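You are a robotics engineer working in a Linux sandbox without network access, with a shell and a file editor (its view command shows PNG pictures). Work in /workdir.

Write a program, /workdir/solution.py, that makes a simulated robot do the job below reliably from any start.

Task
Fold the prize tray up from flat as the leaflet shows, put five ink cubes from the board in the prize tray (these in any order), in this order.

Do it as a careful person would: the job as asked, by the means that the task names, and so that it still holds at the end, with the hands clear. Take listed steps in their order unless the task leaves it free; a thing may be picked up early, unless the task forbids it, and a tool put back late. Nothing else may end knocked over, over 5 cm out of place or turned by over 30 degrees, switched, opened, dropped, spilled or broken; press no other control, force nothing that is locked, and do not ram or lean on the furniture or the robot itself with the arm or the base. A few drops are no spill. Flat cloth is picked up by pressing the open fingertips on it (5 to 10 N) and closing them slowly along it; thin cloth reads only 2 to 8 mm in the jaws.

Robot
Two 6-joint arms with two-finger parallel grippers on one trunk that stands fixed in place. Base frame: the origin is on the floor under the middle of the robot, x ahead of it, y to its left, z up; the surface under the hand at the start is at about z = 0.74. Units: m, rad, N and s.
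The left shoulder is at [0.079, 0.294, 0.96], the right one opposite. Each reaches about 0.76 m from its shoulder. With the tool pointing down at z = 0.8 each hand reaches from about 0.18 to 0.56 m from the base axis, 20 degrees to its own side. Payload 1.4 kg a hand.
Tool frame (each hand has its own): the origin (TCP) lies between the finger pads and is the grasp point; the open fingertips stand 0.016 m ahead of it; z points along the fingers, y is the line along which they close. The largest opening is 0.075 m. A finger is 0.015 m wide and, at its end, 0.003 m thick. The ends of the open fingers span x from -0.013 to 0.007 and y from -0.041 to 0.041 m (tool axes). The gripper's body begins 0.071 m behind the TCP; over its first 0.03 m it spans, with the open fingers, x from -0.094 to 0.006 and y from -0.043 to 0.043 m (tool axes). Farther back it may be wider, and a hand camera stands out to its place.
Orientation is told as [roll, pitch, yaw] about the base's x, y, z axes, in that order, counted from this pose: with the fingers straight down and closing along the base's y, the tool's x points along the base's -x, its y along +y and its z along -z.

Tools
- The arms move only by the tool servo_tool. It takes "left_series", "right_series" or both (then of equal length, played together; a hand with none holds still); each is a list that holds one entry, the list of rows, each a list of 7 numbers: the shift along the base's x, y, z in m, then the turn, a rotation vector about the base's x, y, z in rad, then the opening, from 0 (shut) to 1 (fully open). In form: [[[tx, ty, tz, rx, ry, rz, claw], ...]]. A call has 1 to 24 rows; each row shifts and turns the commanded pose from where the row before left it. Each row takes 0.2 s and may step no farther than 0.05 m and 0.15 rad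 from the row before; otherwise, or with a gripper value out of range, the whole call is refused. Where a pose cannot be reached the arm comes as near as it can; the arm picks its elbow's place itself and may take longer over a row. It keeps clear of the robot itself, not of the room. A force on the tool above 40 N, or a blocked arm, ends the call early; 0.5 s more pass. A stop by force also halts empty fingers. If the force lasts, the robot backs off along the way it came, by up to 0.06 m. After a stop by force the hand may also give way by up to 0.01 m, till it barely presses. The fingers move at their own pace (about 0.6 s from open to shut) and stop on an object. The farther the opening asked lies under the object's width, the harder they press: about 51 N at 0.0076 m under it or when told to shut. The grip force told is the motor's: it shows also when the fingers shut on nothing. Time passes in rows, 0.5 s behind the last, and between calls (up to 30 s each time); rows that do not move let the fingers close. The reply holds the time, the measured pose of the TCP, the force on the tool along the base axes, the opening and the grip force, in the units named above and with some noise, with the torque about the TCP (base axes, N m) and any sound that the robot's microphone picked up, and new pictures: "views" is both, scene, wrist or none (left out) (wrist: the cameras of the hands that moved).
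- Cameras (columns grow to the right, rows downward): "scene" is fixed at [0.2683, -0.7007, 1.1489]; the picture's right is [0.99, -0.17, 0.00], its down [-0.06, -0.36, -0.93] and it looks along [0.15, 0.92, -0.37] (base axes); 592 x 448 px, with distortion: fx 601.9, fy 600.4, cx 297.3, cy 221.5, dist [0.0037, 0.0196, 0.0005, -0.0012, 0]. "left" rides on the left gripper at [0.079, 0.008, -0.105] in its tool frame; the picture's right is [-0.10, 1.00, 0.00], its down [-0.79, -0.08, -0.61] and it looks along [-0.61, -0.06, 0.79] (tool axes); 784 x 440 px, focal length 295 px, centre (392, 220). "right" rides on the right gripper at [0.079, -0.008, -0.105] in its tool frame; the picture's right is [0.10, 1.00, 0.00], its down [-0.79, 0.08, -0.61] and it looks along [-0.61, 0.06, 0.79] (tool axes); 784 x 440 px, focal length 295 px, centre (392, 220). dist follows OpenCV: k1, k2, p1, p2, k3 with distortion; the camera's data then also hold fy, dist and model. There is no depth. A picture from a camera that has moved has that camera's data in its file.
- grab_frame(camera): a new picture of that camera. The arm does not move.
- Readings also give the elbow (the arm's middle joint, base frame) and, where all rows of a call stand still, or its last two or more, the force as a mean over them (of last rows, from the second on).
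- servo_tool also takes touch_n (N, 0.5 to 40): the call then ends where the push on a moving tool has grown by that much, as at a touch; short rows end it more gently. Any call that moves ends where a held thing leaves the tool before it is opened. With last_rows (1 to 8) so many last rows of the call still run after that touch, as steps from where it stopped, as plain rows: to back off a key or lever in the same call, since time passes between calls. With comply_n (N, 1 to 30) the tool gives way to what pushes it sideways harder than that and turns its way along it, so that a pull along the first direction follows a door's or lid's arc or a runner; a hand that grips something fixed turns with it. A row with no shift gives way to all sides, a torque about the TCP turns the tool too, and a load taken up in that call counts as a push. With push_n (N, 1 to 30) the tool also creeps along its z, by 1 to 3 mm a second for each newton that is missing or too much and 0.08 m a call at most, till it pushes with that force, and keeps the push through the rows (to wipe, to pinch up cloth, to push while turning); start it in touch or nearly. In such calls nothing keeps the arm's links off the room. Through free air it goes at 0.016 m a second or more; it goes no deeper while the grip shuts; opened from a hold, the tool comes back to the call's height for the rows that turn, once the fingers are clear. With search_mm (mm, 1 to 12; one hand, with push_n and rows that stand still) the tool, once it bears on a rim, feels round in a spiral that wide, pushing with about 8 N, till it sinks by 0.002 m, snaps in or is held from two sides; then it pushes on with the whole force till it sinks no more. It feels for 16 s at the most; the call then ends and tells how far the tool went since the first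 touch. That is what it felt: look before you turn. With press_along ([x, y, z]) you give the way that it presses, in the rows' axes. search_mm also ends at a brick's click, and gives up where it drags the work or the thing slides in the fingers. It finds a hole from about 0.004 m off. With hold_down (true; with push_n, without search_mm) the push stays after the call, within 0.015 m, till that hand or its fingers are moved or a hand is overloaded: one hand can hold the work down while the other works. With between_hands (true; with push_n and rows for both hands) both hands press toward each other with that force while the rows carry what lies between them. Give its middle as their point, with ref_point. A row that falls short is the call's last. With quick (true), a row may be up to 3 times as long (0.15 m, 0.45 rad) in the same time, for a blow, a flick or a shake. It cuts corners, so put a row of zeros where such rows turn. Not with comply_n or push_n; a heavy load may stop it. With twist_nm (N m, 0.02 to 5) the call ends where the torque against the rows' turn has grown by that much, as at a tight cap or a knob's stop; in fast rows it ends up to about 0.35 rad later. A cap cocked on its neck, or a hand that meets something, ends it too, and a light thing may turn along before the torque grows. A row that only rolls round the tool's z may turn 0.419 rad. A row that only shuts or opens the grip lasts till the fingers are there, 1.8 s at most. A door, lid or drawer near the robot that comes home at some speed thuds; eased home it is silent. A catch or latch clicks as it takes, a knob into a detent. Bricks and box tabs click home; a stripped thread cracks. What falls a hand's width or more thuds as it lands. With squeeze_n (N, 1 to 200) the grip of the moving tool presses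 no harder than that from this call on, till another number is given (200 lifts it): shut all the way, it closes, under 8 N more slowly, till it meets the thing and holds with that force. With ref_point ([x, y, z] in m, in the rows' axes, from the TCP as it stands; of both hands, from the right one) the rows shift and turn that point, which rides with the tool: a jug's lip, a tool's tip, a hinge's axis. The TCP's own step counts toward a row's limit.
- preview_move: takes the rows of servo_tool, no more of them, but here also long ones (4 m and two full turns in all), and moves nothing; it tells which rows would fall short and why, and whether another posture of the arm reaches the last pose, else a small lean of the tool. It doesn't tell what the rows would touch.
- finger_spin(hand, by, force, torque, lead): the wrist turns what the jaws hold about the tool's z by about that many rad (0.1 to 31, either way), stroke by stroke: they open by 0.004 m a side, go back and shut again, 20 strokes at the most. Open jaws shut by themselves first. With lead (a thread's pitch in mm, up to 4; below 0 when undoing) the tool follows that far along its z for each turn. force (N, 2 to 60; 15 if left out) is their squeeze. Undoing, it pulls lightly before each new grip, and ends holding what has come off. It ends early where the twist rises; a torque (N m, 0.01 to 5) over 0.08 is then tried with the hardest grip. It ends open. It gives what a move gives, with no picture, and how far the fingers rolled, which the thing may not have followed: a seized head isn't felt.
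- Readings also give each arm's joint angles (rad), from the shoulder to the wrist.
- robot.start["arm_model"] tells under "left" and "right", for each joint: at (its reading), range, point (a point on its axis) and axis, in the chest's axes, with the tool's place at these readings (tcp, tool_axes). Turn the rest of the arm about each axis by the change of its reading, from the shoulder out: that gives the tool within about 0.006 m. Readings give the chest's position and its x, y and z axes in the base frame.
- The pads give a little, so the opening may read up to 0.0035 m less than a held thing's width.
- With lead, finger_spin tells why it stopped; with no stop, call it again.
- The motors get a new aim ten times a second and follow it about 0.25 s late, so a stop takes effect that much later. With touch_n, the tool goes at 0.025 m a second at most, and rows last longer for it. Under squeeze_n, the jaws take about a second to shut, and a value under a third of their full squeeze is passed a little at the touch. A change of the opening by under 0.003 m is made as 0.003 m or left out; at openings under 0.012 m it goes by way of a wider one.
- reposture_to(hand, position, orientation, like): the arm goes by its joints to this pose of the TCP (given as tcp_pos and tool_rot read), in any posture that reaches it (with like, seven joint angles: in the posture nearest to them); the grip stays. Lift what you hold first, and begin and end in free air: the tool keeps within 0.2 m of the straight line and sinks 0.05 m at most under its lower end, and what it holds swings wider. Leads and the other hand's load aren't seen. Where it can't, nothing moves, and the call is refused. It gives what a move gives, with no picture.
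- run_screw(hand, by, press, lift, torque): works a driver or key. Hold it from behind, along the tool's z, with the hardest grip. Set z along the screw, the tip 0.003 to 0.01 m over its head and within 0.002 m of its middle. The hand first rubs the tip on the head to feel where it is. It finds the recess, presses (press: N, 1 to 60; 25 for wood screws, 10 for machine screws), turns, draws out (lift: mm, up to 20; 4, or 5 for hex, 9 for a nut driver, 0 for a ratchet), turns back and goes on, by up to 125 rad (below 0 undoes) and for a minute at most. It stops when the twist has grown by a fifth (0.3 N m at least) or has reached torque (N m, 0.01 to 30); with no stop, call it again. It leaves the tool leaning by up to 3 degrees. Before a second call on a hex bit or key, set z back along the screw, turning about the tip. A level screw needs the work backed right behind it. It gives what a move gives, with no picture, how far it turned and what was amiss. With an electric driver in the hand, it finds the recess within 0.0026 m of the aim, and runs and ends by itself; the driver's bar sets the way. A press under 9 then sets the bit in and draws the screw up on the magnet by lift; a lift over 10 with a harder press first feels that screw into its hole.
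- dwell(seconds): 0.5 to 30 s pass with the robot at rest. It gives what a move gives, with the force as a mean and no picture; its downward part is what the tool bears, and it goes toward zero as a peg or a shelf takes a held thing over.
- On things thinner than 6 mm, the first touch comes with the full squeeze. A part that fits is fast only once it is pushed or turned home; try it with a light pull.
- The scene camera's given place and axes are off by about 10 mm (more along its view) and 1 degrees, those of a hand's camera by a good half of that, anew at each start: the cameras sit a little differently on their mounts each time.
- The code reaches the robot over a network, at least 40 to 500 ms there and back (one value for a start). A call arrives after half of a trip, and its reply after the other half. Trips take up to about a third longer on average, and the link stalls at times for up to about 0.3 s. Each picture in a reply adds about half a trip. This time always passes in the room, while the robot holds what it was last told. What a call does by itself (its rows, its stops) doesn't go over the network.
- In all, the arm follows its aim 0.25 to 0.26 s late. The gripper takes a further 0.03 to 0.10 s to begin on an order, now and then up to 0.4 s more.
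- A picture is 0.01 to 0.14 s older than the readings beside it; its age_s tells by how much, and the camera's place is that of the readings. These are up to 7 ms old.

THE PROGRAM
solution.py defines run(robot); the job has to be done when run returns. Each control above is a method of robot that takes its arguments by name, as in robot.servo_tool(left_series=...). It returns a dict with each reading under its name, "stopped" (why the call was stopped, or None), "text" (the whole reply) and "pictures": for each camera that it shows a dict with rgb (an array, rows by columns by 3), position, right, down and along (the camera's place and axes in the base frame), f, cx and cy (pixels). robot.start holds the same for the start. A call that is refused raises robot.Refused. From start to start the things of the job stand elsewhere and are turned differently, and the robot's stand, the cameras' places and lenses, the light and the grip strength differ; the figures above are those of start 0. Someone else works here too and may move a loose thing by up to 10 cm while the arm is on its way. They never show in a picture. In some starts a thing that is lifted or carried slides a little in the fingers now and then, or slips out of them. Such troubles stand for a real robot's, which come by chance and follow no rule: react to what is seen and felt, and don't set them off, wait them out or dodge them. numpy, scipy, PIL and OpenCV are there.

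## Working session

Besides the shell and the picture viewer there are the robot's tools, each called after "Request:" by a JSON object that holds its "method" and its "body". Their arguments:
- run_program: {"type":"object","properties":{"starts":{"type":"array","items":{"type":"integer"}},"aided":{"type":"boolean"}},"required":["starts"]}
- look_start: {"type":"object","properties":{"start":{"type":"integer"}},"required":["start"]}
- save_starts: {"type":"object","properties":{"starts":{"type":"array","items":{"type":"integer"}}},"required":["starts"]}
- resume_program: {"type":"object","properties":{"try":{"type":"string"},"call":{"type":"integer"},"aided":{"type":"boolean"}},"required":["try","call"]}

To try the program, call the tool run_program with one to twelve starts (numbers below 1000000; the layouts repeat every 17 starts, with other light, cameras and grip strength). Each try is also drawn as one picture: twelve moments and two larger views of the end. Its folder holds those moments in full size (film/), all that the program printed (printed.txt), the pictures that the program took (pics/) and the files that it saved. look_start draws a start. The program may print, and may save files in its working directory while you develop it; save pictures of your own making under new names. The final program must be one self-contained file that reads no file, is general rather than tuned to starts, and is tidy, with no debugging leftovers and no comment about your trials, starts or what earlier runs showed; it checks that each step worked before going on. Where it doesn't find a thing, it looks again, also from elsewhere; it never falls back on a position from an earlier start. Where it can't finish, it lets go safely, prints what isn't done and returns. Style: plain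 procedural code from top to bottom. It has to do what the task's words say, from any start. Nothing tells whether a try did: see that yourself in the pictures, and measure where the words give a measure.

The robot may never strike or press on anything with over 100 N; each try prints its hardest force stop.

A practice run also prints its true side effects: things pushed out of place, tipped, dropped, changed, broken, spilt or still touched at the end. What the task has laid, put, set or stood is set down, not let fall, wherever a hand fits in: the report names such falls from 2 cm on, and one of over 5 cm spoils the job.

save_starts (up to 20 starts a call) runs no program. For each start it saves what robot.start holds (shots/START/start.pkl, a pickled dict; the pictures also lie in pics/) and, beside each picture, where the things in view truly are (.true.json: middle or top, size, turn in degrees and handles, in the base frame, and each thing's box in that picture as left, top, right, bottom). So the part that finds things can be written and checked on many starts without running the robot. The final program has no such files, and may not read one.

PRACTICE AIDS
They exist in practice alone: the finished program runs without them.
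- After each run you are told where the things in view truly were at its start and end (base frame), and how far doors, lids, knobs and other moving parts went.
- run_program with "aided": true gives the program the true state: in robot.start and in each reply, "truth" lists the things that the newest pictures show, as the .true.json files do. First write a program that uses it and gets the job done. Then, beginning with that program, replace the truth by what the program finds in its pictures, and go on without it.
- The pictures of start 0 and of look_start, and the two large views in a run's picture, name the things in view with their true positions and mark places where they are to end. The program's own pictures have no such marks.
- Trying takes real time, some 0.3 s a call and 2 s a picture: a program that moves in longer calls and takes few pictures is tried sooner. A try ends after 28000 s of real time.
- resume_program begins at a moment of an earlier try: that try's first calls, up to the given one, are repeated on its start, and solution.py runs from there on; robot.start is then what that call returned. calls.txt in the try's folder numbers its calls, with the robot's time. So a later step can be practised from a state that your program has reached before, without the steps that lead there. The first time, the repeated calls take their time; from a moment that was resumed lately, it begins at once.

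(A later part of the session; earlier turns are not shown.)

```bash
cd /workdir && cat d_fold.py
```

```text
# ---------------------------------------------------------------- moving the tray

def awkwardness(tray, centres, end):
    """How badly each place suits the tray, with the given end to the left and still to be folded."""
    near = 0.075 if min(tray['wall'].values()) > 60 else 0.118
    back = 0.12 if is_closed(tray, -end) else 0.2
    needs = np.array([(-0.06, -back, 4), (0, -back, 4), (0.06, -back, 4), (0.125, -0.1, 2), (0.125, 0.1, 2), (-near, -0.05, 1),
                      (-near, 0.05, 1), (-0.045, 0.15, 0.5), (0.045, 0.15, 0.5), (0, 0.2, 0.1)])
    lack = np.maximum(0, 0.008 - room_at(tray, centres[:, None, :2] + needs[:, :2]))
    x, y = centres[:, 0], centres[:, 1]
    return lack @ needs[:, 2] + 0.15 * np.abs(x - 0.385) + 3 * np.maximum(0, 0.35 - x) + 0.08 * np.abs(y - 0.15)


def best_place(tray, end):
    """The best place for the tray, and how much worse its present one is."""
    centres = plane(np.arange(0.34, 0.47, 0.005), np.arange(-0.05, 0.35, 0.005), TABLE['c'][2]).reshape(-1, 3)
    cost = awkwardness(tray, centres, end)
    return centres[np.argmin(cost)], awkwardness(tray, tray['c'][None], end)[0] - cost.min()


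def drag(hand, tray, goal):
    """Draw the flat blank toward a place with the fingertips pressed lightly on it."""
    shift = tray['T'].T @ (goal - tray['c'])
    along = yawed(heading(shift)) @ X
    spot = 0.04 * along + CARD * UP
    R = leaning(tray['T'].T @ X, 12) @ tray['T'].T @ DOWN
    if travel(hand, spot + 0.06 * UP, R, 0.05, views='wrist') and still_there(hand, tray) and place(hand, spot + 0.006 * UP, R):
        glide(hand, [(spot,), (None, None, None, -5 * UP), (None, None, None, 3 * along - 5 * UP), (spot + shift + 0.012 * along,), ()],
              step=0.008, tag='dragged')
        glide(hand, [(pose(hand)[0], None, None, 0 * UP), (pose(hand)[0] + 0.06 * UP,)], tag='drag off')


def carry(hand, tray, goal, turn):
    """Take the tray by a long wall, slide it to a place and turn it there as far as the wrist allows."""
    shift = tray['T'].T @ (goal - tray['c'])
    stages = [(0 * X, 0), (shift / 2, 0), (shift, 0)] + [(shift, a) for a in np.linspace(0, turn, int(abs(turn) / 10) + 2)[1:]]
    ways = []
    for side, along, s in itertools.product([side for side in (-1, 1) if tray['wall'][side] > 60], (0, -0.05, 0.05), (1, -1)):
        wall = tray['wall'][side]
        R = leaning(side * X, 4 if along else wall - 90) @ facing(s * Y)
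        way, worst = [], 0.3
        for offset, angle in stages:
            stage = offset + yawed(angle) @ wall_point(side, wall, 0.02, along), yawed(angle) @ R
            spare = min(margin(hand, *stage), margin(hand, stage[0] + 0.055 * UP, stage[1]))
            if spare < 0.08:
                break
            way, worst = way + [stage], min(worst, spare)
        ways.append((len(way) + worst - 5 * abs(along), way))
    way = max(ways, key=lambda option: option[0], default=(0, []))[1]
    if len(way) < 2:
        raise ValueError('no long wall of the tray is within reach')
    p, R = way[0]
    if not (travel(hand, p - 0.055 * R[:, 2], R, 0.03, views='wrist', squeeze_n=200) and still_there(hand, tray) and place(hand, p, R)):
        return
    if glide(hand, [(None, None, 0.0), (), ()], squeeze_n=30, tag='wall gripped') and hand['width'] < 0.006:
        glide(hand, [(point + 0.004 * UP, axes) for point, axes in way] + [way[-1], ()], step=0.015, tag='carried %d' % len(way))
    p, R = pose(hand)
    glide(hand, [(None, None, 0.03), (), (), (p - 0.05 * R[:, 2],)], mode='free', squeeze_n=200, tag='let go')
    if len(way) > 2:
        expect_move(tray, way[0], (p, R))


def expect_move(tray, before, after):
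    """Take the tray to have gone along with the hand, until the next look."""
    turn = yawed(heading((after[1] @ before[1].T)[:, 0]))
    shift = (after[0] - turn @ before[0]) * [1, 1, 0]
    tray.update(c=tray['c'] + tray['T'] @ shift, T=tray['T'] @ turn)


def settle(hand, tray, end):
    """Bring the tray to a good place with the given end to the left. True if it had to be moved."""
    for moves in range(7):
        turn = (90 - heading(end * tray['T'][:, 1]) + 240) % 360 - 240  # a half turn swings that end past the robot's side
        goal, gain = best_place(tray, end)
        if abs(turn) < 15 and gain < (0.015 if moves in (1, 2) else 0.03):
            return moves > 0
        say('-- settle', goal, gain, turn)  # DEV
        carry(hand, tray, goal, turn)
        look(hand, tray, 0 * X, Y)
    raise ValueError('the tray does not let itself be moved')


# ---------------------------------------------------------------- folding with one hand
# One finger pins the card to the table while the other bends a flap. A 'pinch' holds the pinned spot,
# the direction 'out' from there to the other finger, and the tool's upright axes.

# Ways to catch the edge of a flap that lies flat, tried in turn: twist, press, steps of (roll, squeeze).
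CATCHES = [((12, 4), 19, [(-2, 13)]),
           ((12, 4), 20, [(-2, 14), (-5, 4), (-0.5, 4), (-0.5, 11)]),
           ((0, 0), 18, [(-2.5, 15)]),
           ((12, 2), 18, [(-3.5, 14), (-6, 4), (-2, 4), (-1.5, 9)])]


def pin_tip(pinch, width):
    return TIP - np.sign(pinch['upright'][:, 1] @ pinch['out']) * width / 2 * Y


def pinch_pose(pinch, roll, width):
    """Place and axes of the tool when it is rolled about the pinning fingertip, which lifts the other one."""
    R = leaning(pinch['out'], roll) @ pinch['upright']
    return pinch['spot'] + 0.003 * max(0, sin(roll)) * UP - R @ pin_tip(pinch, width), R


def note_spot(hand, pinch):
    pinch['spot'] = np.r_[pose(hand, pin_tip(pinch, hand['width']))[0][:2], CARD]


def plan_pinch(hand, hinge, out, inset, most, aside=0.0, twist=(0, 0)):
    """The pinch, inset from a hinge, in the posture that can roll farthest; 'top' tells how far, up to 'most'.

    A twist (pitch, yaw) stands each finger on one corner and lets that corner of the free finger lead.
    """
    options = []
    for k, flip in ((1, 1), (-1, 1), (1, -1), (-1, -1)):
        along = k * np.cross(UP, out)
        turn = yawed(-k * flip * twist[1]) @ about(out, np.radians(k * flip * twist[0]))
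        pinch = dict(spot=hinge - inset * out - aside * along + CARD * UP, out=yawed(-k * flip * twist[1]) @ out,
                     upright=turn @ facing(along), hinge=hinge, top=-1)
        p, R = pinch_pose(pinch, -4, OPEN)
        if margin(hand, p + 0.06 * UP, R, TCP) > 0.07:
            for roll in np.linspace(0, most, 10):
                if margin(hand, *pinch_pose(pinch, roll, 0.065), TCP) < 0.07:
                    break
                pinch['top'] = roll
        options.append((pinch['top'] + 3 * flip - 2 * np.linalg.norm(rotation_vector(pinch['upright'] @ pose(hand)[1].T)), pinch))
    return max(options, key=lambda option: option[0])[1]


def land(hand, tray, pinch, roll, press, width=OPEN):
    p, R = pinch_pose(pinch, roll, width)
    done = (travel(hand, p + 0.06 * UP, R, width, TCP, views='wrist', squeeze_n=200) and still_there(hand, tray)
            and place(hand, p + 0.006 * UP, R, width, TCP) and glide(hand, [(p,), (None, None, None, -press * UP)], TCP, step=0.005))
    note_spot(hand, pinch)
    return done


def leave(hand, pinch, width=OPEN):
    """Let the flap spring back while the card is still pinned, then lift off."""
    if hand['push'][2] > -1:
        return glide(hand, [(None, None, width), (), (pose(hand)[0] + 0.03 * UP,)], mode='free', squeeze_n=200)
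    roll = np.degrees(rotation_vector(pose(hand)[1] @ pinch['upright'].T) @ np.cross(pinch['out'], UP))
    hand['opening'] = hand['width']
    note_spot(hand, pinch)
    way = [(*pinch_pose(pinch, roll, w), w, -8 * UP) for w in np.linspace(hand['width'], width, int(abs(width - hand['width']) / 0.01) + 2)]
    return glide(hand, way + [(), (way[-1][0] + 0.05 * UP, None, None, 0 * UP)], TCP, squeeze_n=200)


def lift_flap(hand, tray, hinge, out, length, rest, deepest, most, aside=0.0):
    """Catch a low flap's edge on the free finger's pad and roll the hand, which bends the flap some way up."""
    tray['tries'] += 1
    twist, press, steps = CATCHES[tray['tries'] % len(CATCHES)] if rest < 8 else ((0, 0), 16, [(-1.5, 15)])
    reach, height = (length, 0) if rest < 8 else (length * cos(rest), length * sin(rest))
    inset = min(deepest, 0.0675 - reach)
    pinch = plan_pinch(hand, hinge, out, inset, most, aside, twist)
    if land(hand, tray, pinch, steps[0][0], press, min(OPEN, inset + reach + 0.008)):
        width = (hinge - pinch['spot']) @ pinch['out'] + reach
        for roll, squeeze in steps:
            hand['opening'] = max(width - 0.014, reach - 0.004)
            if not glide(hand, [pinch_pose(pinch, roll, width), ()] + [()] * (len(steps) == 1), TCP, squeeze_n=squeeze):
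                break
            if roll == steps[0][0]:
                note_spot(hand, pinch)
            width = hand['width']
        else:
            DEV['lift'] = 'LIFT v%d rest %.1f %s x%.0f w%.1f g%.0f' % (tray['tries'] % len(CATCHES), rest, 'end' if aside else 'wall', (tray['T'] @ out)[0], width * 1000, hand['grip'])  # DEV
            note_spot(hand, pinch)
            angles = np.arange(heading([reach, height]), 125)
            ahead, above = width - reach + length * cos(angles), length * sin(angles)
            span = np.hypot(ahead, above)
            rolls = np.degrees(np.arctan2(above, ahead) - np.arcsin(np.minimum(1, height / span)))
            widths = np.sqrt(np.maximum(0, span ** 2 - height ** 2))
            top = min(pinch['top'], np.interp(60, angles - rolls, rolls))
            hand['opening'] = np.interp(top, rolls, widths) - 0.012
            glide(hand, [pinch_pose(pinch, roll, np.interp(roll, rolls, widths)) for roll in np.linspace(0, top, int(top / 7) + 2)[1:]], TCP, turn=0.14, tag=DEV['lift'] + ' rolled %d' % top)
    leave(hand, pinch)


def fold_wall(hand, tray, side, peak, radius):
    """Close the jaws on a steep long wall, so that the free fingertip bends it past square to the peak angle."""
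    pinch = wall_pinch(hand, side, tray['wall'][side])
    if land(hand, tray, pinch, 3, 20):
        inset = (pinch['hinge'] - pinch['spot']) @ pinch['out']
        way = [(*pinch_pose(pinch, 5, 0.068), 0.068)]
        for angle in np.arange(peak, 79, -12)[::-1]:
            roll = min(pinch['top'], heading([inset + radius * cos(angle) + CARD * sin(angle), radius * sin(angle) - CARD * cos(angle)]))
            width = min(0.066, (inset * sin(angle) + CARD) / sin(angle - roll))
            way.append((*pinch_pose(pinch, roll, width), width))
        if peak > 150:  # rolling back presses the wall farther down
            way.append(pinch_pose(pinch, 14, width))
        glide(hand, way + [()], TCP, squeeze_n=25, turn=0.07, tag='folded %d in%.0f' % (peak, inset * 1000))
    leave(hand, pinch)


def wall_pinch(hand, side, rest):
    return plan_pinch(hand, side * WALL_HINGE * X, side * X, min(0.046, 0.0675 - WALL * cos(rest)), 36)


def bend_wall(hand, tray, side):
    """One stroke that brings a long wall nearer to upright."""
    rest = tray['wall'][side]
    if rest < 45:
        lift_flap(hand, tray, side * WALL_HINGE * X, side * X, WALL, rest, 0.046, 36)
    elif rest < 65:
        fold_wall(hand, tray, side, 142, 0.026)
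    else:
        fold_wall(hand, tray, side, 158, 0.031)
    look(hand, tray, side * WALL_HINGE * X, side * X)


def ear_way(hand, tray, side, end, peak):
    """The way on which the shut fingertips sweep an ear round to the peak angle; None if it is out of reach."""
    wall, start = tray['wall'][side], tray['ear'][side, end] - 28
    angles = np.r_[np.linspace(start, peak, int((peak - start) / 14) + 2), peak]
    pushes = [-side * cos(angle) * X - end * sin(angle) * Y for angle in angles]
    points = [wall_point(side, wall, 0.013, end * (EAR_HINGE + 0.036), angle) - 0.006 * push for angle, push in zip(angles, pushes)]
    for lean, yaw in ((12, 0), (12, -20), (12, 20), (0, 0), (0, -25), (0, 25), (22, -20), (22, 20)):
        R = leaning(-end * Y, lean) @ yawed(yaw) @ facing(end * Y)
        if all(margin(hand, point + up * UP, R) > 0.08 for point, up in ((points[0], 0.07), (points[0], 0), (points[-1], 0.07))):
            return [(point, R, 0.0, 0.7 * push) for point, push in zip(points, pushes)]
    return None


def bend_ear(hand, tray, side, end, peak):
    way = ear_way(hand, tray, side, end, peak)
    if not way:
        raise ValueError('an ear is out of reach')
    p, R = way[0][:2]
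    if travel(hand, p + 0.05 * UP, R, 0.0, squeeze_n=200) and place(hand, p + 0.04 * UP, R) and glide(hand, [(p,), ()], step=0.012, touch_n=12, tag='ear down'):
        glide(hand, way[1:], step=0.012, tag='ear swept %d' % peak)
        glide(hand, [(way[-4][0] + 0.02 * UP, None, None, 0 * UP), (way[-5][0] + 0.06 * UP,)], step=0.015)
    else:
        glide(hand, [(pose(hand)[0] + 0.06 * UP,)], mode='free')


def sweep_inner_wall(hand, tray, end):
    """Bring the shut fingertips, leaning outward, under the inner wall's raised edge and sweep it past square."""
    out, rest = end * Y, tray['end'][end][1]
    crease = (END_HINGE + OUTER + TOP) * out + CARD / 2 * UP
    R = leaning(-out, 33) @ upright_for(hand, crease, Y)
    way = []
    for angle in np.linspace(rest, 120, int((120 - rest) / 9) + 2):
        along, across = cos(angle) * out + sin(angle) * UP, sin(angle) * out - cos(angle) * UP
        tip = crease + (INNER * along - 0.001 * out - 0.008 * UP if angle < 57 else 0.035 * along + 0.003 * across)
        way.append((np.r_[tip[:2], max(0.004, tip[2])], R, 0.0, -min(4.5, 2.4 / sin(angle)) * out))
    start = way[0][0] + 0.016 * out
    if travel(hand, start + 0.03 * UP, R, 0.0, squeeze_n=200) and place(hand, start + 0.004 * UP, R) and place(hand, start, R, tag='start'):
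        glide(hand, [way[0][:1]] + way + [()], step=0.008, tag='swept')
    glide(hand, [(way[-1][0] + 0.035 * out + 0.008 * UP, R, None, 0 * UP), (way[-1][0] + 0.06 * out + 0.05 * UP,)], step=0.015)


def crease_top(hand, tray, end):
    """Press the inner wall flat on the free pad and roll, which breaks the second crease of the narrow top."""
    pinch = plan_pinch(hand, end * END_HINGE * Y, end * Y, -0.028, 16, 0.012)
    if land(hand, tray, pinch, 1, 25, 0.06):
        flush = 0.0505 - (pinch['spot'] - pinch['hinge']) @ pinch['out']
        if glide(hand, [(*pinch_pose(pinch, 1, w), w) for w in np.linspace(0.06, flush + 0.004, 5)[1:]] + [()], TCP, squeeze_n=16, tag='near'):
            hand['opening'] = 0.003
            for roll, less in ((1, 0), (9, 0.004), (15, 0.007)):
                if not glide(hand, [pinch_pose(pinch, roll, flush - less), ()], TCP, tag='top %d' % roll):
                    break
    leave(hand, pinch)


# ---------------------------------------------------------------- closing an end with both hands

def hold_floor(hand, tray, end):
    """Set the shut fingertips on the floor near the other end, leaning away from the end that is being closed."""
    hand['frame'] = tray
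    for lean in (26, 32, 38):
        along = 0.076 - WALL * sin(lean) / cos(lean) if is_closed(tray, -end) else 0.066
        spot = -along * end * Y + CARD * UP
        R = leaning(yawed(-25) @ (end * Y), lean) @ facing(end * X)
        if min(margin(hand, spot, R), margin(hand, spot - 0.07 * R[:, 2], R)) > 0.15:
            return (any(travel(hand, spot - 0.07 * R[:, 2], R, 0.0, views='wrist', squeeze_n=200) and still_there(hand, tray) for _ in range(2))
                    and place(hand, spot + 0.007 * UP, R) and glide(hand, [(spot,), (None, None, None, -15 * UP)], step=0.005, tag='hold %d' % lean))
    raise ValueError('the right hand cannot reach the tray')


def still_presses(holder):
    """Whether the holding hand's push lasts; a stop of the other hand ends it."""
    take_readings(holder, holder['robot'].dwell(seconds=0.5))
    log(holder, holder['reply'], '', TIP, None)  # DEV
    if holder['reply']['right_wrist_force'][2] < 10:
        say('dropped', holder['reply']['right_wrist_force'])  # DEV
        forget_command(holder)
    return holder['push'][2] < -1


def release_floor(holder):
    if still_presses(holder):
        glide(holder, [(None, None, None, 0 * UP), ()], tag='unloaded')
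    for _ in range(4):
        p, R = pose(holder)
        if p[2] > 0.05:
            break
        glide(holder, [(p + 0.03 * UP - 0.02 * (p[2] > 0.015) * R[:, 2],), ()], step=0.015, mode='free', tag='released')
    park(holder)


def erect(hand, tray, end):
    """Grip the inner wall and pull the outer wall up by it."""
    upright = upright_for(hand, end * END_HINGE * Y + 0.03 * UP, Y)

    def grip(outer, curl):
        return end_point(end, outer, curl, 0.0, OUTER + TOP + 0.022), leaning(end * Y, np.clip(outer + curl - 90, -20, 20)) @ upright

    p, R = grip(*tray['end'][end])
    if not (travel(hand, p - 0.05 * R[:, 2], R, 0.03, height=0.11, squeeze_n=200) and place(hand, p, R, tag='start')
            and glide(hand, [(None, None, 0.0), ()], squeeze_n=30, tag='gripped')):
        return
    for outer, top, total in ((30, 62, 102), (55, 80, 105), (70, 90, 108), (80, 95, 110), (45, 75, 110)):
        s, h = np.array([[cos(a), sin(a)] for a in (outer, top, total)]).T @ [OUTER, TOP, 0.022]
        stage = np.array([0, end * (END_HINGE + s), h + CARD / 2]), leaning(end * Y, total - 90) @ upright
        if not glide(hand, [stage, ()], step=0.005, mode='follow' if outer != 45 else 'free', tag='raised %d' % outer):
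            break
    p, R = pose(hand)
    glide(hand, [(None, None, 0.05), (), (), (p - 0.03 * R[:, 2],), (p + 0.06 * UP, upright)], mode='free', squeeze_n=200, tag='away')


def tuck(hand, tray, end):
    """One finger pushes the outer wall upright while the other rolls the inner wall over the ears and down inside them."""
    upright = upright_for(hand, end * END_HINGE * Y + 0.03 * UP, Y)
    pinch = dict(out=-end * Y, upright=upright)

    def outer_tip(outside, height, lean, width, press=0):
        R = leaning(-end * Y, lean) @ upright
        p = np.array([0, end * (END_HINGE + outside / 1000), height / 1000]) - R @ pin_tip(pinch, width / 1000)
        return p, R, width / 1000, -press * UP

    lean = next((lean for lean in (38, 34) if all(margin(hand, *outer_tip(*spot, lean, 34)[:2], TCP) > 0.08 for spot in ((70, 28), (4, 37)))), 30)
    if not (travel(hand, *outer_tip(70, 75, 30, 34)[:3], TCP, height=0.11, squeeze_n=200) and place(hand, *outer_tip(70, 28, lean, 34)[:3], TCP, tag='start')):
        return False
    for stage in ((42, 28, lean, 34), (24, 29.5, lean, 34), (13.5, 34.5, lean, 34), (5, 36.5, lean, 34), (6, 36, 19, 30, 2),
                  (5, 33, 0, 24), (4, 28, 0, 19), (3, 18, 0, 13)):
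        goal = outer_tip(*stage)
        glide(hand, [goal, ()], TCP, step=0.006, mode='follow', squeeze_n=20, tag='tuck %d %d %d' % stage[:3])
        if 'force' in (hand['reply']['stopped'] or '') or pose(hand, TCP)[0][2] > goal[0][2] + 0.016:  # the inner wall rests on the ears
            return False
    return True


def latch(hand, end):
    """Squeeze the double wall at its foot, which brings the tabs over their slots, then slide down it to drive them in."""
    upright = upright_for(hand, end * END_HINGE * Y + 0.03 * UP, Y)
    spot, heard = end * (END_HINGE - 0.003) * Y, hand['clicks']
    glide(hand, [(None, None, 0.0), (), ()], squeeze_n=14, tag='low')
    for squeeze in (14, 17):
        if hand['clicks'] >= heard + 2:
            break
        let_go(hand, 0.013)
        place(hand, spot + 0.034 * UP, upright, 0.013, tag='up')
        glide(hand, [(spot + 0.03 * UP, None, 0.0), (), (), ()], squeeze_n=squeeze, tag='shut %d' % squeeze)
        if not 0.004 < hand['width'] < 0.012:
            break
        for height, press in ((0.024, 1.4), (0.015, 1.4)):
            if hand['clicks'] < heard + 2:
                glide(hand, [(spot + height * UP, None, None, -press * squeeze * UP), ()], tag='slid')


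def press_top(hand, end, inset):
    """Press on the top of an end wall whose tabs stand in their slots but have not clicked."""
    spot = end * (END_HINGE - inset) * Y + (OUTER + 0.003) * UP
    R = max((yawed(yaw) @ upright_for(hand, spot, Y) for yaw in (-50, 50)), key=lambda R: margin(hand, spot, R))
    if travel(hand, spot + 0.03 * UP, R, 0.0, squeeze_n=200) and place(hand, spot + 0.006 * UP, R):
        glide(hand, [(spot,), (None, None, None, -22 * UP), ()], step=0.005, tag='top pressed')
    glide(hand, [(None, None, None, 0 * UP), (spot + 0.04 * UP,)])


def close_end(hand, tray, end):
    """Push the end wall upright, roll the inner wall over and latch it."""
    if tuck(hand, tray, end):
        latch(hand, end)
    withdraw(hand)


# ---------------------------------------------------------------- the leaflet's steps

def left_end(tray):
    return 1 if tray['T'][1, 1] > 0 else -1


def wall_ease(hand, tray, side):
    """How far the hand can roll at a long wall; not at all where it would meet the robot's body."""
    if (tray['c'] + side * 0.08 * tray['T'][:, 0])[0] < 0.26:
        return 0
    return min(wall_pinch(hand, side, rest)['top'] for rest in (0, 60))


def raise_long_walls(hand, tray):
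    look(hand, tray, 0 * X, Y)
    end, folds, drags = left_end(tray), {-1: 0, 1: 0}, 0
    for _ in range(120):
        ease = {side: wall_ease(hand, tray, side) for side in (-1, 1) if tray['wall'][side] < np.interp(folds[side], (2, 3, 8), (85, 76, 70))}
        if not ease:
            return
        side = max(ease, key=lambda side: ease[side] + tray['wall'][side] // 10 - 0.1 * side * end)
        if tray['wall'][-side] > 60:
            settle(hand, tray, end)
        elif ease[side] < min(27, 40 - 3 * drags):
            goal = best_place(tray, end)[0] - 0.015 * np.clip(drags - 1, 0, 3) * X
            say('-- drag', ease, goal)  # DEV
            drag(hand, tray, np.maximum(goal, [0.37, -1, 0]))
            look(hand, tray, 0 * X, Y)
            drags += 1
            continue
        folds[side] += tray['wall'][side] > 60
        bend_wall(hand, tray, side)
    raise ValueError('a long wall does not stay up')


def is_closed(tray, end):
    return tray['clicks'][end] >= 2


def work_on_end(hand, holder, tray, end):
    """Stroke by stroke: ears in, inner wall and top creased, end wall up, inner wall over and latched."""
    counts = collections.Counter()
    look(hand, tray, end * 0.12 * Y, end * Y, [end])
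    while not is_closed(tray, end) and counts['all'] < 50 and counts['tuck'] < 5 and counts['press'] < 4:
        if not still_presses(holder):
            glide(holder, [(None, None, None, -15 * UP)], tag='press')
        heard, (outer, curl) = hand['clicks'], tray['end'][end]
        side = min((-1, 1), key=lambda side: tray['ear'][side, end])
        if outer < 15 and curl < 25 and tray['ear'][side, end] < 72:
            stroke = side
            bend_ear(hand, tray, side, end, min(160, 149 + 5 * counts[side]))
        elif outer < 26 and curl < 14:
            stroke = 'lift'
            lift_flap(hand, tray, end * (END_HINGE + OUTER + TOP / 2) * Y, end * Y, INNER + TOP / 2, curl, 0.013, 28, 0.012)
        elif outer < 26 and curl < 42:
            stroke = 'sweep'
            sweep_inner_wall(hand, tray, end)
        elif outer < 26 and curl < 78 and counts['crease'] < 3 and not counts['erect']:
            stroke = 'crease'
            crease_top(hand, tray, end)
        elif outer < 26:
            stroke = 'erect'
            erect(hand, tray, end)
        elif outer > 80:
            stroke = 'press'
            press_top(hand, end, (0.005, 0.008, 0.002, 0.011)[counts[stroke]])
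        else:
            stroke = 'tuck'
            save_state('tuck%d_%d' % (end, DEV['n']), hand, holder, tray)  # DEV
            close_end(hand, tray, end)
        counts.update([stroke, 'all'])
        tray['clicks'][end] += hand['clicks'] - heard
        look(hand, tray, end * 0.12 * Y, end * Y, [end])


def fold_end(left, right, tray, end):
    """Turn the tray so that an end lies to the left, and close that end while the right hand holds the floor."""
    if is_closed(tray, end):
        return
    look(left, tray, 0 * X, Y)
    settle(left, tray, end)
    for side in (-1, 1):
        if tray['wall'][side] < 70 and not is_closed(tray, -end):
            bend_wall(left, tray, side)
    travel(left, end * 0.17 * Y + 0.12 * UP, upright_for(left, end * 0.12 * Y, Y), OPEN)
    if hold_floor(right, tray, end):
        save_state('held%d_%d' % (end, DEV['n']), left, right, tray)  # DEV
        work_on_end(left, right, tray, end)
    if not is_closed(tray, end):
        raise ValueError('an end wall has not latched')
    release_floor(right)
```

```bash
cd /workdir && cat c_see.py
```

```text
# ---------------------------------------------------------------- pictures

def project(view, points):
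    """Pixels of points that are given in the view's frame."""
    local = (points - view['eye']) @ view['axes']
    return local[..., :2] / np.maximum(local[..., 2:], 1e-3) * view['f'] + view['centre']


def sample(image, pixels):
    """The image's values at the pixels; zero outside it."""
    grid = pixels.astype(np.float32).reshape(-1, pixels.shape[-2], 2)
    return cv2.remap(image, grid, None, cv2.INTER_LINEAR).reshape(pixels.shape[:-1] + image.shape[2:])


def shifted(view, x):
    return dict(view, eye=view['eye'] + x[:3], axes=rotation(x[3:]) @ view['axes'])


def seen_from(view, c, T):
    """The view in the frame that has origin c and axes T in the view's present frame."""
    return dict(view, eye=T.T @ (view['eye'] - c), axes=T.T @ view['axes'])


def normals(view, points, directions):
    """Pixels of points on lines, and unit vectors across the lines' images."""
    pixels = project(view, points)
    along = project(view, points + directions * 1e-4) - pixels
    return pixels, along[..., ::-1] * [1, -1] / (np.linalg.norm(along, axis=-1, keepdims=True) + 1e-12)


def find_edges(image, pixels, across, reach):
    """Where, within reach across each pixel, the image rises most steeply, and by how much."""
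    steps = np.arange(-reach - 2, reach + 2.01, 0.5)
    profile = sample(image, pixels[:, None] + steps[None, :, None] * across[:, None])
    rise, steps = profile[:, 4:] - profile[:, :-4], steps[2:-2]
    k = np.argmax(rise[:, 1:-1] * (1 - 0.3 * (steps[1:-1] / (reach + 1)) ** 2), 1) + 1
    a, b, c = (rise[np.arange(len(k)), k + i] for i in (-1, 0, 1))
    offset = steps[k] + 0.5 * np.clip(0.5 * (a - c) / np.minimum(a - 2 * b + c, -1e-6), -1, 1)
    return pixels + offset[:, None] * across, b


def find_mount(hand, picture):
    """Place and axes of a hand's camera in the tool frame, from the outline of the fingers."""
    s = hand['sign']
    axes = np.array([[-0.0976 * s, 0.9952, 0], [-0.7871, -0.0772 * s, -0.612], [-0.609, -0.0597 * s, 0.7909]]).T
    view = dict(eye=np.array([0.079, 0.008 * s, -0.105]), axes=nearest_rotation(axes), f=picture['f'],
                centre=np.array([picture['cx'], picture['cy']]) - 0.5)
    points, directions = [], []
    for s in (-1, 1):
        corners = (FINGER + Y * hand['width'] / 2) * [1, s, 1]
        for a, b, n in zip(corners[:-1], corners[1:], (12, 3, 2, 6, 12)):
            trim = 0.2 if n < 7 else 0.05
            points += [a + (b - a) * (trim + (1 - 2 * trim) * (i + 0.5) / n) for i in range(n)]
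            directions += [(b - a) * s] * n
    points, directions = np.array(points), np.array(directions)
    image = np.log(cv2.GaussianBlur(picture['rgb'].max(2).astype(np.float32), (0, 0), 0.7) + 15)
    x = np.zeros(6)
    for reach in (28, 15, 8, 5, 3, 2, 2):
        pixels, across = normals(shifted(view, x), points, directions)
        edges, rise = find_edges(image, pixels, across, reach)
        x = solve(lambda x: 2 * ((project(shifted(view, x), points) - edges) * across).sum(1)[rise > 0.2],
                  x, np.zeros(6), np.array([0.0045] * 3 + [0.006] * 3), max(1, reach / 2))[0]
    return shifted(view, x)


def take_view(hand):
    """The picture in the hand's last reply, or else a new one, with the camera's pose in the hand's frame."""
    if hand['name'] not in hand['reply'].get('pictures', {}):
        hand['reply'] = hand['robot'].grab_frame(camera=hand['name'])
        log(hand, hand['reply'], '', TIP, None)  # DEV
    rgb = cv2.GaussianBlur(hand['reply']['pictures'][hand['name']]['rgb'].astype(np.float32), (0, 0), 0.7)
    clear = np.zeros(rgb.shape[:2], np.float32)
    clear[3:-3, 3:-3] = 1
    body = np.array([[x, y, z] for x in (-0.096, 0.012) for y in (-0.068, 0.068) for z in (-0.066, -0.075)])
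    finger = np.vstack([FINGER, [[-0.096, 0, -0.07], [-0.05, 0.012, -0.04], [-0.096, 0.02, -0.07], [0.008, 0, -0.06], [0.01, 0.024, -0.06]]])
    held = [np.array(list(itertools.product((-0.021, 0.021), (-0.017, 0.017), (-0.005, 0.028))))] * int(holds_cube(hand))
    for part in [body] + [(finger + Y * hand['width'] / 2) * [1, s, 1] for s in (-1, 1)] + held:
        hull = cv2.convexHull(project(hand['mount'], part).round().astype(np.int32))
        cv2.fillConvexPoly(clear, hull, 0)
        cv2.polylines(clear, [hull], True, 0, 9)
    p, R = pose(hand, hand['mount']['eye'])
    red, green, blue = np.moveaxis(rgb, 2, 0)
    view = dict(hand['mount'], eye=p, axes=R @ hand['mount']['axes'], q=hand['q'].copy(), rgb=rgb, clear=clear,
                teal=(np.minimum(green, 1.1 * blue) - red) / (green + red + 20))
    keep(hand, view)  # DEV
    return view


def plane(xs, ys, z):
    """A level grid of points; rows go along x, columns along y."""
    return np.stack(np.broadcast_arrays(xs[:, None], ys[None, :], z), -1)


# ---------------------------------------------------------------- finding the blank, and learning the arms' errors from it

def search_outline(view, outline, reach, yaws, cell=0.004, height=0.0, least=1.0):
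    """Best fit of a teal shape near the origin of the view's frame: likeness (0 to 1), centre, axes.

    Of a shape with a height only the rim counts, as things may stand in it. 'least' is the share that should be in view.
    """
    half, slack = int(np.linalg.norm(outline, axis=1).max() / cell) + 5, int(reach / cell)
    steps = np.arange(-half - slack, half + slack + 1) * cell
    pixels = project(view, np.array([plane(steps, steps, z) for z in (0.0, height)]))
    evidence = (np.where(sample(view['teal'], pixels) > 0.16, 1, -1) * sample(view['clear'], pixels)).min(0).astype(np.float32)
    centres = plane(steps[half:-half], steps[half:-half], 0.0)
    best, square = (-np.inf, None, None), np.ones((9, 9), np.uint8)
    for yaw in yaws:
        shape = np.zeros((2 * half + 1,) * 2, np.uint8)
        corners = outline @ yawed(yaw)[:2, :2].T / cell + half
        cv2.fillPoly(shape, [(corners[:, ::-1] * 16).round().astype(np.int32)], 1, shift=4)
        kernel = 2 * shape.astype(np.float32) - cv2.dilate(shape, square) - (height > 0) * cv2.erode(shape, square)
        seen = cv2.matchTemplate(np.abs(evidence), np.abs(kernel), cv2.TM_CCORR)
        score = cv2.matchTemplate(evidence, kernel, cv2.TM_CCORR) / np.maximum(seen, least * np.abs(kernel).sum())
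        if score.max() > best[0]:
            best = score.max(), centres[np.unravel_index(np.argmax(score), score.shape)], yawed(yaw)
    return best


def fit_blank(view):
    """The camera's pose over the flat blank, refined on its outline, with its covariance; None if too little fits."""
    corners = np.c_[np.vstack([OUTLINE, OUTLINE[:1]]), np.full(len(OUTLINE) + 1, 0.0015)]
    points, directions = points_along(corners[::-1], 0.004, 0.001)
    x = np.zeros(6)
    for reach in (14, 8, 5, 3, 2, 2):
        pixels, across = normals(shifted(view, x), points, directions)
        edges, rise = find_edges(view['teal'], pixels, across, reach)
        inside, outside = (sample(view['teal'], edges + k * across) for k in (3, -3))
        good = (rise > 0.07) & (inside > 0.15) & (outside < 0.13) & (sample(view['clear'], edges) > 0.99)
        x, misfits, covariance = solve(lambda x: 2 * ((project(shifted(view, x), points) - edges) * across).sum(1)[good],
                                       x, np.zeros(6), np.array([0.03] * 3 + [0.1] * 3), max(1, reach / 2))
    if np.sum(np.abs(misfits) < 2) < 70:
        return None
    return dict(shifted(view, x), covariance=covariance + np.diag([0.0006] * 3 + [0.003] * 3) ** 2)


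def learn_errors(hand, tray, views, tray_spread):
    """Fit the arm's errors and the blank's place to the camera poses that were seen. Gives the rms misfit."""
    weights = [np.linalg.inv(np.linalg.cholesky(view['covariance'])) for view in views]

    def frame(x):
        return dict(c=tray['c'] + [x[-3], x[-2], 0], T=about(UP, x[-1]) @ tray['T'])

    def misfit(x):
        poses = [true_chain(hand, view['q'], x[:-3], frame(x))[:2] for view in views]
        return np.concatenate([weight @ np.r_[p + R @ hand['mount']['eye'] - view['eye'],
                                              rotation_vector(R @ hand['mount']['axes'] @ view['axes'].T)]
                               for (p, R), view, weight in zip(poses, views, weights)])

    x, misfits, _ = solve(misfit, np.r_[hand['errors'], 0, 0, 0], np.r_[ERROR_MEAN, 0, 0, 0],
                          np.r_[ERROR_SPREAD, np.array([1, 1, 5]) * tray_spread], 2.5)
    hand['errors'] = x[:-3]
    tray.update(frame(x))
    return np.sqrt(np.mean(misfits ** 2))


def find_blank(hand, tray):
    """Look for the flat blank, from where the hand is and then from elsewhere."""
    hand['frame'] = dict(TABLE, c=TABLE['c'] + 0.42 * X + 0.1 * Y)
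    for spot in (None, (-0.02, 0.1), (0.03, 0.0), (-0.02, 0.25), (-0.06, -0.1), (-0.1, 0.1)):
        if spot:
            go_near(hand, np.r_[spot, 0.22], leaning(X, 10) @ DOWN, OPEN)
        likeness, c, T = search_outline(take_view(hand), OUTLINE, 0.4, range(-90, 90, 4))
        say('find', likeness, c, heading(T[:, 0]))  # DEV
        if likeness > 0.55:
            tray.update(c=hand['frame']['c'] + c, T=T)
            return
    raise ValueError('the flat blank is not to be seen')


def sight_blank(hand, tray, stands, tray_spread):
    """Look at the blank from several stands (x, y, height, yaw, pitch, roll). Gives the views."""
    views, misfit = [], np.inf
    hand['errors'] = ERROR_MEAN.copy()
    for x, y, height, yaw, pitch, roll in stands:
        hand['frame'] = TABLE
        if not go_near(hand, np.r_[tray['c'][:2] + [x, y], height], yawed(yaw) @ leaning(X, pitch) @ leaning(Y, roll) @ DOWN, 0.0):
            continue
        hand['frame'] = tray
        view = take_view(hand)
        view = fit_blank(seen_from(view, *search_outline(view, OUTLINE, 0.12, range(-21, 22, 3))[1:]))
        if view:
            views.append(view)
            misfit = learn_errors(hand, tray, views, tray_spread)
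        say('sight', hand['name'], len(views), '%.2f' % misfit)  # DEV
    if len(views) < 4 or misfit > 2:
        raise ValueError('the views of the flat blank do not agree')
    park(hand)
    return views


def learn_print(tray, views):
    """Note the card's colour and the print on the tray's floor, by which the tray is followed from here on."""
    pixels = [project(view, plane(np.arange(-58, 59) / 1000, np.arange(-86, 87) / 1000, CARD)) for view in views]
    clear = np.array([sample(view['clear'], at) for view, at in zip(views, pixels)]) > 0.99
    teal = np.array([sample(view['teal'], at) for view, at in zip(views, pixels)])
    tray['teal'] = np.median(teal[clear])
    tray['print'] = ((strokes(teal, 15) * clear).sum(0) / np.maximum(clear.sum(0), 1)).astype(np.float32)


def strokes(teal, size):
    """Thin pale lines on teal."""
    if teal.ndim > 2:
        return np.array([strokes(layer, size) for layer in teal])
    return cv2.morphologyEx(teal, cv2.MORPH_BLACKHAT, np.ones((size, size), np.uint8))


def learn_table(tray, views):
    """Map how far each place lies inside the free part of the table; below zero off it or under another thing."""
    grid = plane(np.arange(0.1, 0.8, 0.005), np.arange(-0.4, 0.7, 0.005), TABLE['c'][2])
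    local = (grid - tray['c']) @ tray['T']
    beyond = np.array([[-cv2.pointPolygonTest(OUTLINE.astype(np.float32), (float(x), float(y)), True) for x, y, _ in row] for row in local])
    votes = np.zeros(beyond.shape)
    for view in views:
        pixels = project(view, local)
        seen = sample(view['clear'], pixels) > 0.99
        shade = np.log(sample(view['rgb'], pixels) + 10)
        shade -= np.median(shade[seen & (beyond > 0.005) & (beyond < 0.025)], 0)
        alike = (np.ptp(shade, axis=2) < 0.085) & (shade[..., 1] > -0.7) & (shade[..., 1] < 0.35)
        votes += seen * np.where(alike, 1, -1) / np.linalg.norm(local - view['eye'], axis=2) ** 2
    free = cv2.morphologyEx(((votes > 0) | (beyond < 0.002)).astype(np.uint8), cv2.MORPH_CLOSE, np.ones((3, 3), np.uint8))
    labels = cv2.connectedComponents(cv2.morphologyEx(free, cv2.MORPH_OPEN, np.ones((9, 9), np.uint8)))[1]
    free = (labels == labels.flat[np.argmin(beyond)]).astype(np.uint8)
    tray['room'] = 0.005 * (cv2.distanceTransform(free, cv2.DIST_L2, 3) - cv2.distanceTransform(1 - free, cv2.DIST_L2, 3))


def room_at(tray, points):
    return sample(tray['room'], (points[..., 1::-1] - [-0.4, 0.1]) / 0.005)


def survey(left, right):
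    """Find the flat blank and learn both arms' errors, the print and the free table from it."""
    tray = dict(wall={-1: 0, 1: 0}, ear={(side, end): 0 for side in (-1, 1) for end in (-1, 1)}, end={-1: (0, 0), 1: (0, 0)},
                clicks={-1: 0, 1: 0}, tries=0)
    park(right)
    find_blank(left, tray)
    views = sight_blank(left, tray, [(0, 0, 0.17, 0, -5, 0), (-0.03, 0, 0.07, 0, 10, 20), (-0.03, 0.02, 0.07, -30, 0, -25),
                                     (0, 0.06, 0.07, -90, 0, 0), (-0.02, 0.11, 0.06, -90, 25, 20), (0.02, -0.03, 0.07, -80, -15, -25),
                                     (-0.02, -0.04, 0.07, 60, 0, 0), (-0.06, 0, 0.15, -20, -10, 0)], 0.1)
    learn_print(tray, views)
    learn_table(tray, views)
    sight_blank(right, tray, [(-0.04, -0.12, 0.12, 45, 10, 0), (-0.03, -0.09, 0.07, 90, 25, 0), (-0.06, -0.1, 0.07, 10, 10, 30),
                              (-0.02, -0.11, 0.07, 70, 10, -20), (-0.04, -0.04, 0.07, 60, 30, 0), (-0.05, -0.2, 0.1, 0, 0, 0),
                              (0, -0.22, 0.09, 90, 25, 15)], 1e-5)
    left['frame'] = tray
    view = go_near(left, 0.14 * UP, tray['T'].T @ DOWN, OPEN) and track(left, tray)
    if not view or view['moved'] > 0.012:
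        raise ValueError('the flat blank has been moved')
    return tray


# ---------------------------------------------------------------- following the tray and its flaps

def match_print(view, tray, cell, reach, yaws):
    """Best fit of the floor's print near the origin of the view's frame: likeness (0 to 1), shift, turn."""
    half, slack = int(0.105 / cell), int(reach / cell)
    steps = np.arange(-half - slack, half + slack + 1) * cell
    pixels = project(view, plane(steps, steps, CARD))
    clear = (sample(view['clear'], pixels) > 0.99).astype(np.float32)
    teal = sample(cv2.GaussianBlur(view['teal'], (0, 0), 500 * cell), pixels)
    seen = strokes(np.where(clear > 0, teal, 0).astype(np.float32), int(0.015 / cell) | 1) * clear
    known = cv2.GaussianBlur(tray['print'], (0, 0), 400 * cell)
    grid = plane(steps[slack:-slack], steps[slack:-slack], 0.0)
    scores = []
    for yaw in yaws:
        at = (grid @ yawed(yaw))[..., 1::-1] * 1000 + [86, 58]
        inside = sample(np.ones_like(known), at)
        pattern = sample(known, at) - inside * known.mean()
        power = np.maximum(cv2.matchTemplate(seen ** 2, inside, cv2.TM_CCORR), 0.3 * np.sum(pattern ** 2))
        scores.append(cv2.matchTemplate(seen, pattern, cv2.TM_CCORR) / np.sqrt(power * np.sum(pattern ** 2)))
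    scores = np.pad(scores, 1, mode='reflect')
    peak = np.array(np.unravel_index(np.argmax(scores[1:-1, 1:-1, 1:-1]), np.array(scores.shape) - 2)) + 1
    top = scores[tuple(peak)]
    low, high = (np.array([scores[tuple(peak + s * step)] for step in np.eye(3, dtype=int)]) for s in (-1, 1))
    k, i, j = peak - 1 + 0.5 * (low - high) / np.minimum(low - 2 * top + high, -1e-9)
    return top, np.array([i - slack, j - slack, 0]) * cell, yawed(np.interp(k, np.arange(len(yaws)), yaws))


def track(hand, tray, yaws=range(-40, 41, 4)):
    """Set the tray's place by the hand's picture. Gives the view in the tray's new frame, or None if it isn't found."""
    view, closed = take_view(hand), is_closed(tray, -1) and is_closed(tray, 1)
    if closed:
        likeness, shift, turn = search_outline(view, BOX, 0.15, [yaw for yaw in yaws if abs(yaw) < 90], 0.003, WALL, 0.4)
        _, more, further = search_outline(seen_from(view, shift, turn), BOX, 0.005, range(-3, 4), 0.001, WALL, 0.1)
    else:
        _, shift, turn = match_print(view, tray, 0.003, 0.15, yaws)
        likeness, more, further = match_print(seen_from(view, shift, turn), tray, 0.001, 0.005, np.arange(-4, 4.1, 1))
    shift, turn = shift + turn @ more, turn @ further
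    DEV['track'] = '%.2f %s %.1f' % (likeness, (shift[:2] * 1000).round(), heading(turn[:, 0]))  # DEV
    if likeness < (0.55 if closed else 0.35):
        say('lost', DEV['n'], DEV['track'])  # DEV
        return None
    tray.update(c=tray['c'] + tray['T'] @ shift, T=tray['T'] @ turn)
    return dict(seen_from(view, shift, turn), moved=np.linalg.norm(shift) + 0.1 * np.linalg.norm(rotation_vector(turn)))


def wall_point(side, wall, up, along, ear=0.0):
    """A point of a long wall or its ear that lies so far from the wall's hinge and along it when flat."""
    beyond = np.maximum(0, np.abs(along) - EAR_HINGE)
    inward = beyond * sin(ear)
    return np.stack(np.broadcast_arrays(side * (WALL_HINGE + up * cos(wall) - inward * sin(wall)),
                                        along - np.sign(along) * beyond * (1 - cos(ear)),
                                        CARD / 2 + up * sin(wall) + inward * cos(wall)), -1)


def end_point(end, outer, curl, across, length):
    """A point of an end flap that lies so far from its hinge when flat; curl is the bend from outer to inner wall."""
    angles = outer, outer + np.maximum(0, 0.72 * (curl - 50)), outer + curl
    parts = np.minimum(length, OUTER), np.clip(length - OUTER, 0, TOP), np.maximum(0, length - OUTER - TOP)
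    return np.stack(np.broadcast_arrays(across, end * (END_HINGE + sum(part * cos(a) for part, a in zip(parts, angles))),
                                        CARD / 2 + sum(part * sin(a) for part, a in zip(parts, angles))), -1)


def evidence(views, tray, shape, edges, faces):
    """For each guess of a flap's shape: how many of its edge points show an edge, less its face points that aren't teal."""
    points, directions = (np.vstack(parts) for parts in zip(*(points_along(np.array(edge) / 1000, 0.005) for edge in edges)))
    on_edge, ahead, on_face = (shape(*flat.T) for flat in (points, points + 0.001 * directions, np.array(faces) / 1000))
    total = 0
    for view in views:
        teal = np.clip(view['teal'] / tray['teal'], 0.2, 0.9)
        pixels, across = normals(view, on_edge, ahead - on_edge)
        step = np.abs(sample(teal, pixels + 1.5 * across) - sample(teal, pixels - 1.5 * across))
        total = total + np.sum((np.minimum(step / 0.35, 1) - 0.25) * sample(view['clear'], pixels), -1)
        pixels = project(view, on_face)
        total = total - np.sum((sample(teal, pixels) < 0.45) * sample(view['clear'], pixels), -1)
    return total


def measure_flaps(views, tray, ends):
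    """Set the angles of the long walls, and of the ears and end flaps at the given ends."""
    for side in (-1, 1):
        angles = np.arange(-2, 112.0)
        score = evidence(views, tray, lambda up, along: wall_point(side, angles[:, None], up, along),
                         [[(44, -92), (44, 92)]], [(36, along) for along in range(-85, 86, 10)])
        for end in (-1, 1):
            score = score + evidence(views, tray, lambda up, along: wall_point(side, angles[:, None], up, end * along, tray['ear'][side, end]),
                                     [[(42.4, 96), (40, 128), (26.7, 153.3), (5, 153.3)]], [(30, 110), (28, 130), (15, 145)]) * (tray['ear'][side, end] < 8)
        tray['wall'][side] = wall = angles[np.argmax(score)]
        for end in ends if wall > 60 else ():
            angles = np.arange(-6, 150.0)
            score = evidence(views, tray, lambda up, along: wall_point(side, wall, up, end * along, angles[:, None]),
                             [[(42.4, 96), (40, 128), (26.7, 153.3), (5, 153.3)]], [(30, 110), (28, 130), (15, 145)])
            tray['ear'][side, end] = angles[np.argmax(score)]
    for end in ends:
        outer, curl = (grid.reshape(-1, 1) for grid in np.meshgrid(np.arange(0, 100.0, 2), np.arange(-4, 196.0, 2)))
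        score = evidence(views, tray, lambda across, length: end_point(end, outer, curl, across, length),
                         [[(-64, 2), (-64, 44)], [(64, 2), (64, 44)], [(-61, 49), (-58, 91.7), (58, 91.7), (61, 49)]],
                         [(across, length) for across in (-50, -25, 0, 25, 50) for length in (20, 38, 56, 70, 85)])
        tray['end'][end] = outer[np.argmax(score), 0], curl[np.argmax(score), 0]


def find_again(hand, tray):
    """Look for the tray from higher up and from several sides."""
    for offset in (0 * X, 0.1 * Y, -0.1 * Y, 0.08 * X, -0.08 * X):
        hand['frame'] = TABLE
        go_near(hand, np.r_[tray['c'][:2], 0.2] + offset, DOWN)
        hand['frame'] = tray
        if track(hand, tray, range(-180, 180, 4)):
            return
    raise ValueError('the tray is not to be seen')


def look(hand, tray, focus, out, ends=()):
    """Look down on a part of the tray from two stands, and measure the tray's place and its flaps."""
    hand['frame'], views = tray, []
    for _ in range(8):
        R = upright_for(hand, focus + 0.1 * UP, out)
        k = 1 - 2 * len(views)
        if not go_near(hand, focus + k * (0.045 * out + 0.02 * R[:, 0]) + 0.12 * UP, R, OPEN, squeeze_n=200):
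            out = np.cross(UP, out)
            continue
        DEV['focus'] = focus, out, ends, len(views)  # DEV
        view = track(hand, tray)
        DEV['focus'] = None  # DEV
        if not view:
            find_again(hand, tray)
        views = views + [view] if view and view['moved'] < 0.03 else []
        if len(views) == 2:
            measure_flaps(views, tray, ends)
            compare(tray, ends)  # DEV
            return
    raise ValueError('the tray does not come into clear view')


def still_there(hand, tray):
    """Refine the tray's place from the picture that the hand took on arriving above it. False if it was moved."""
    view = track(hand, tray)
    return not view or view['moved'] < 0.012
```

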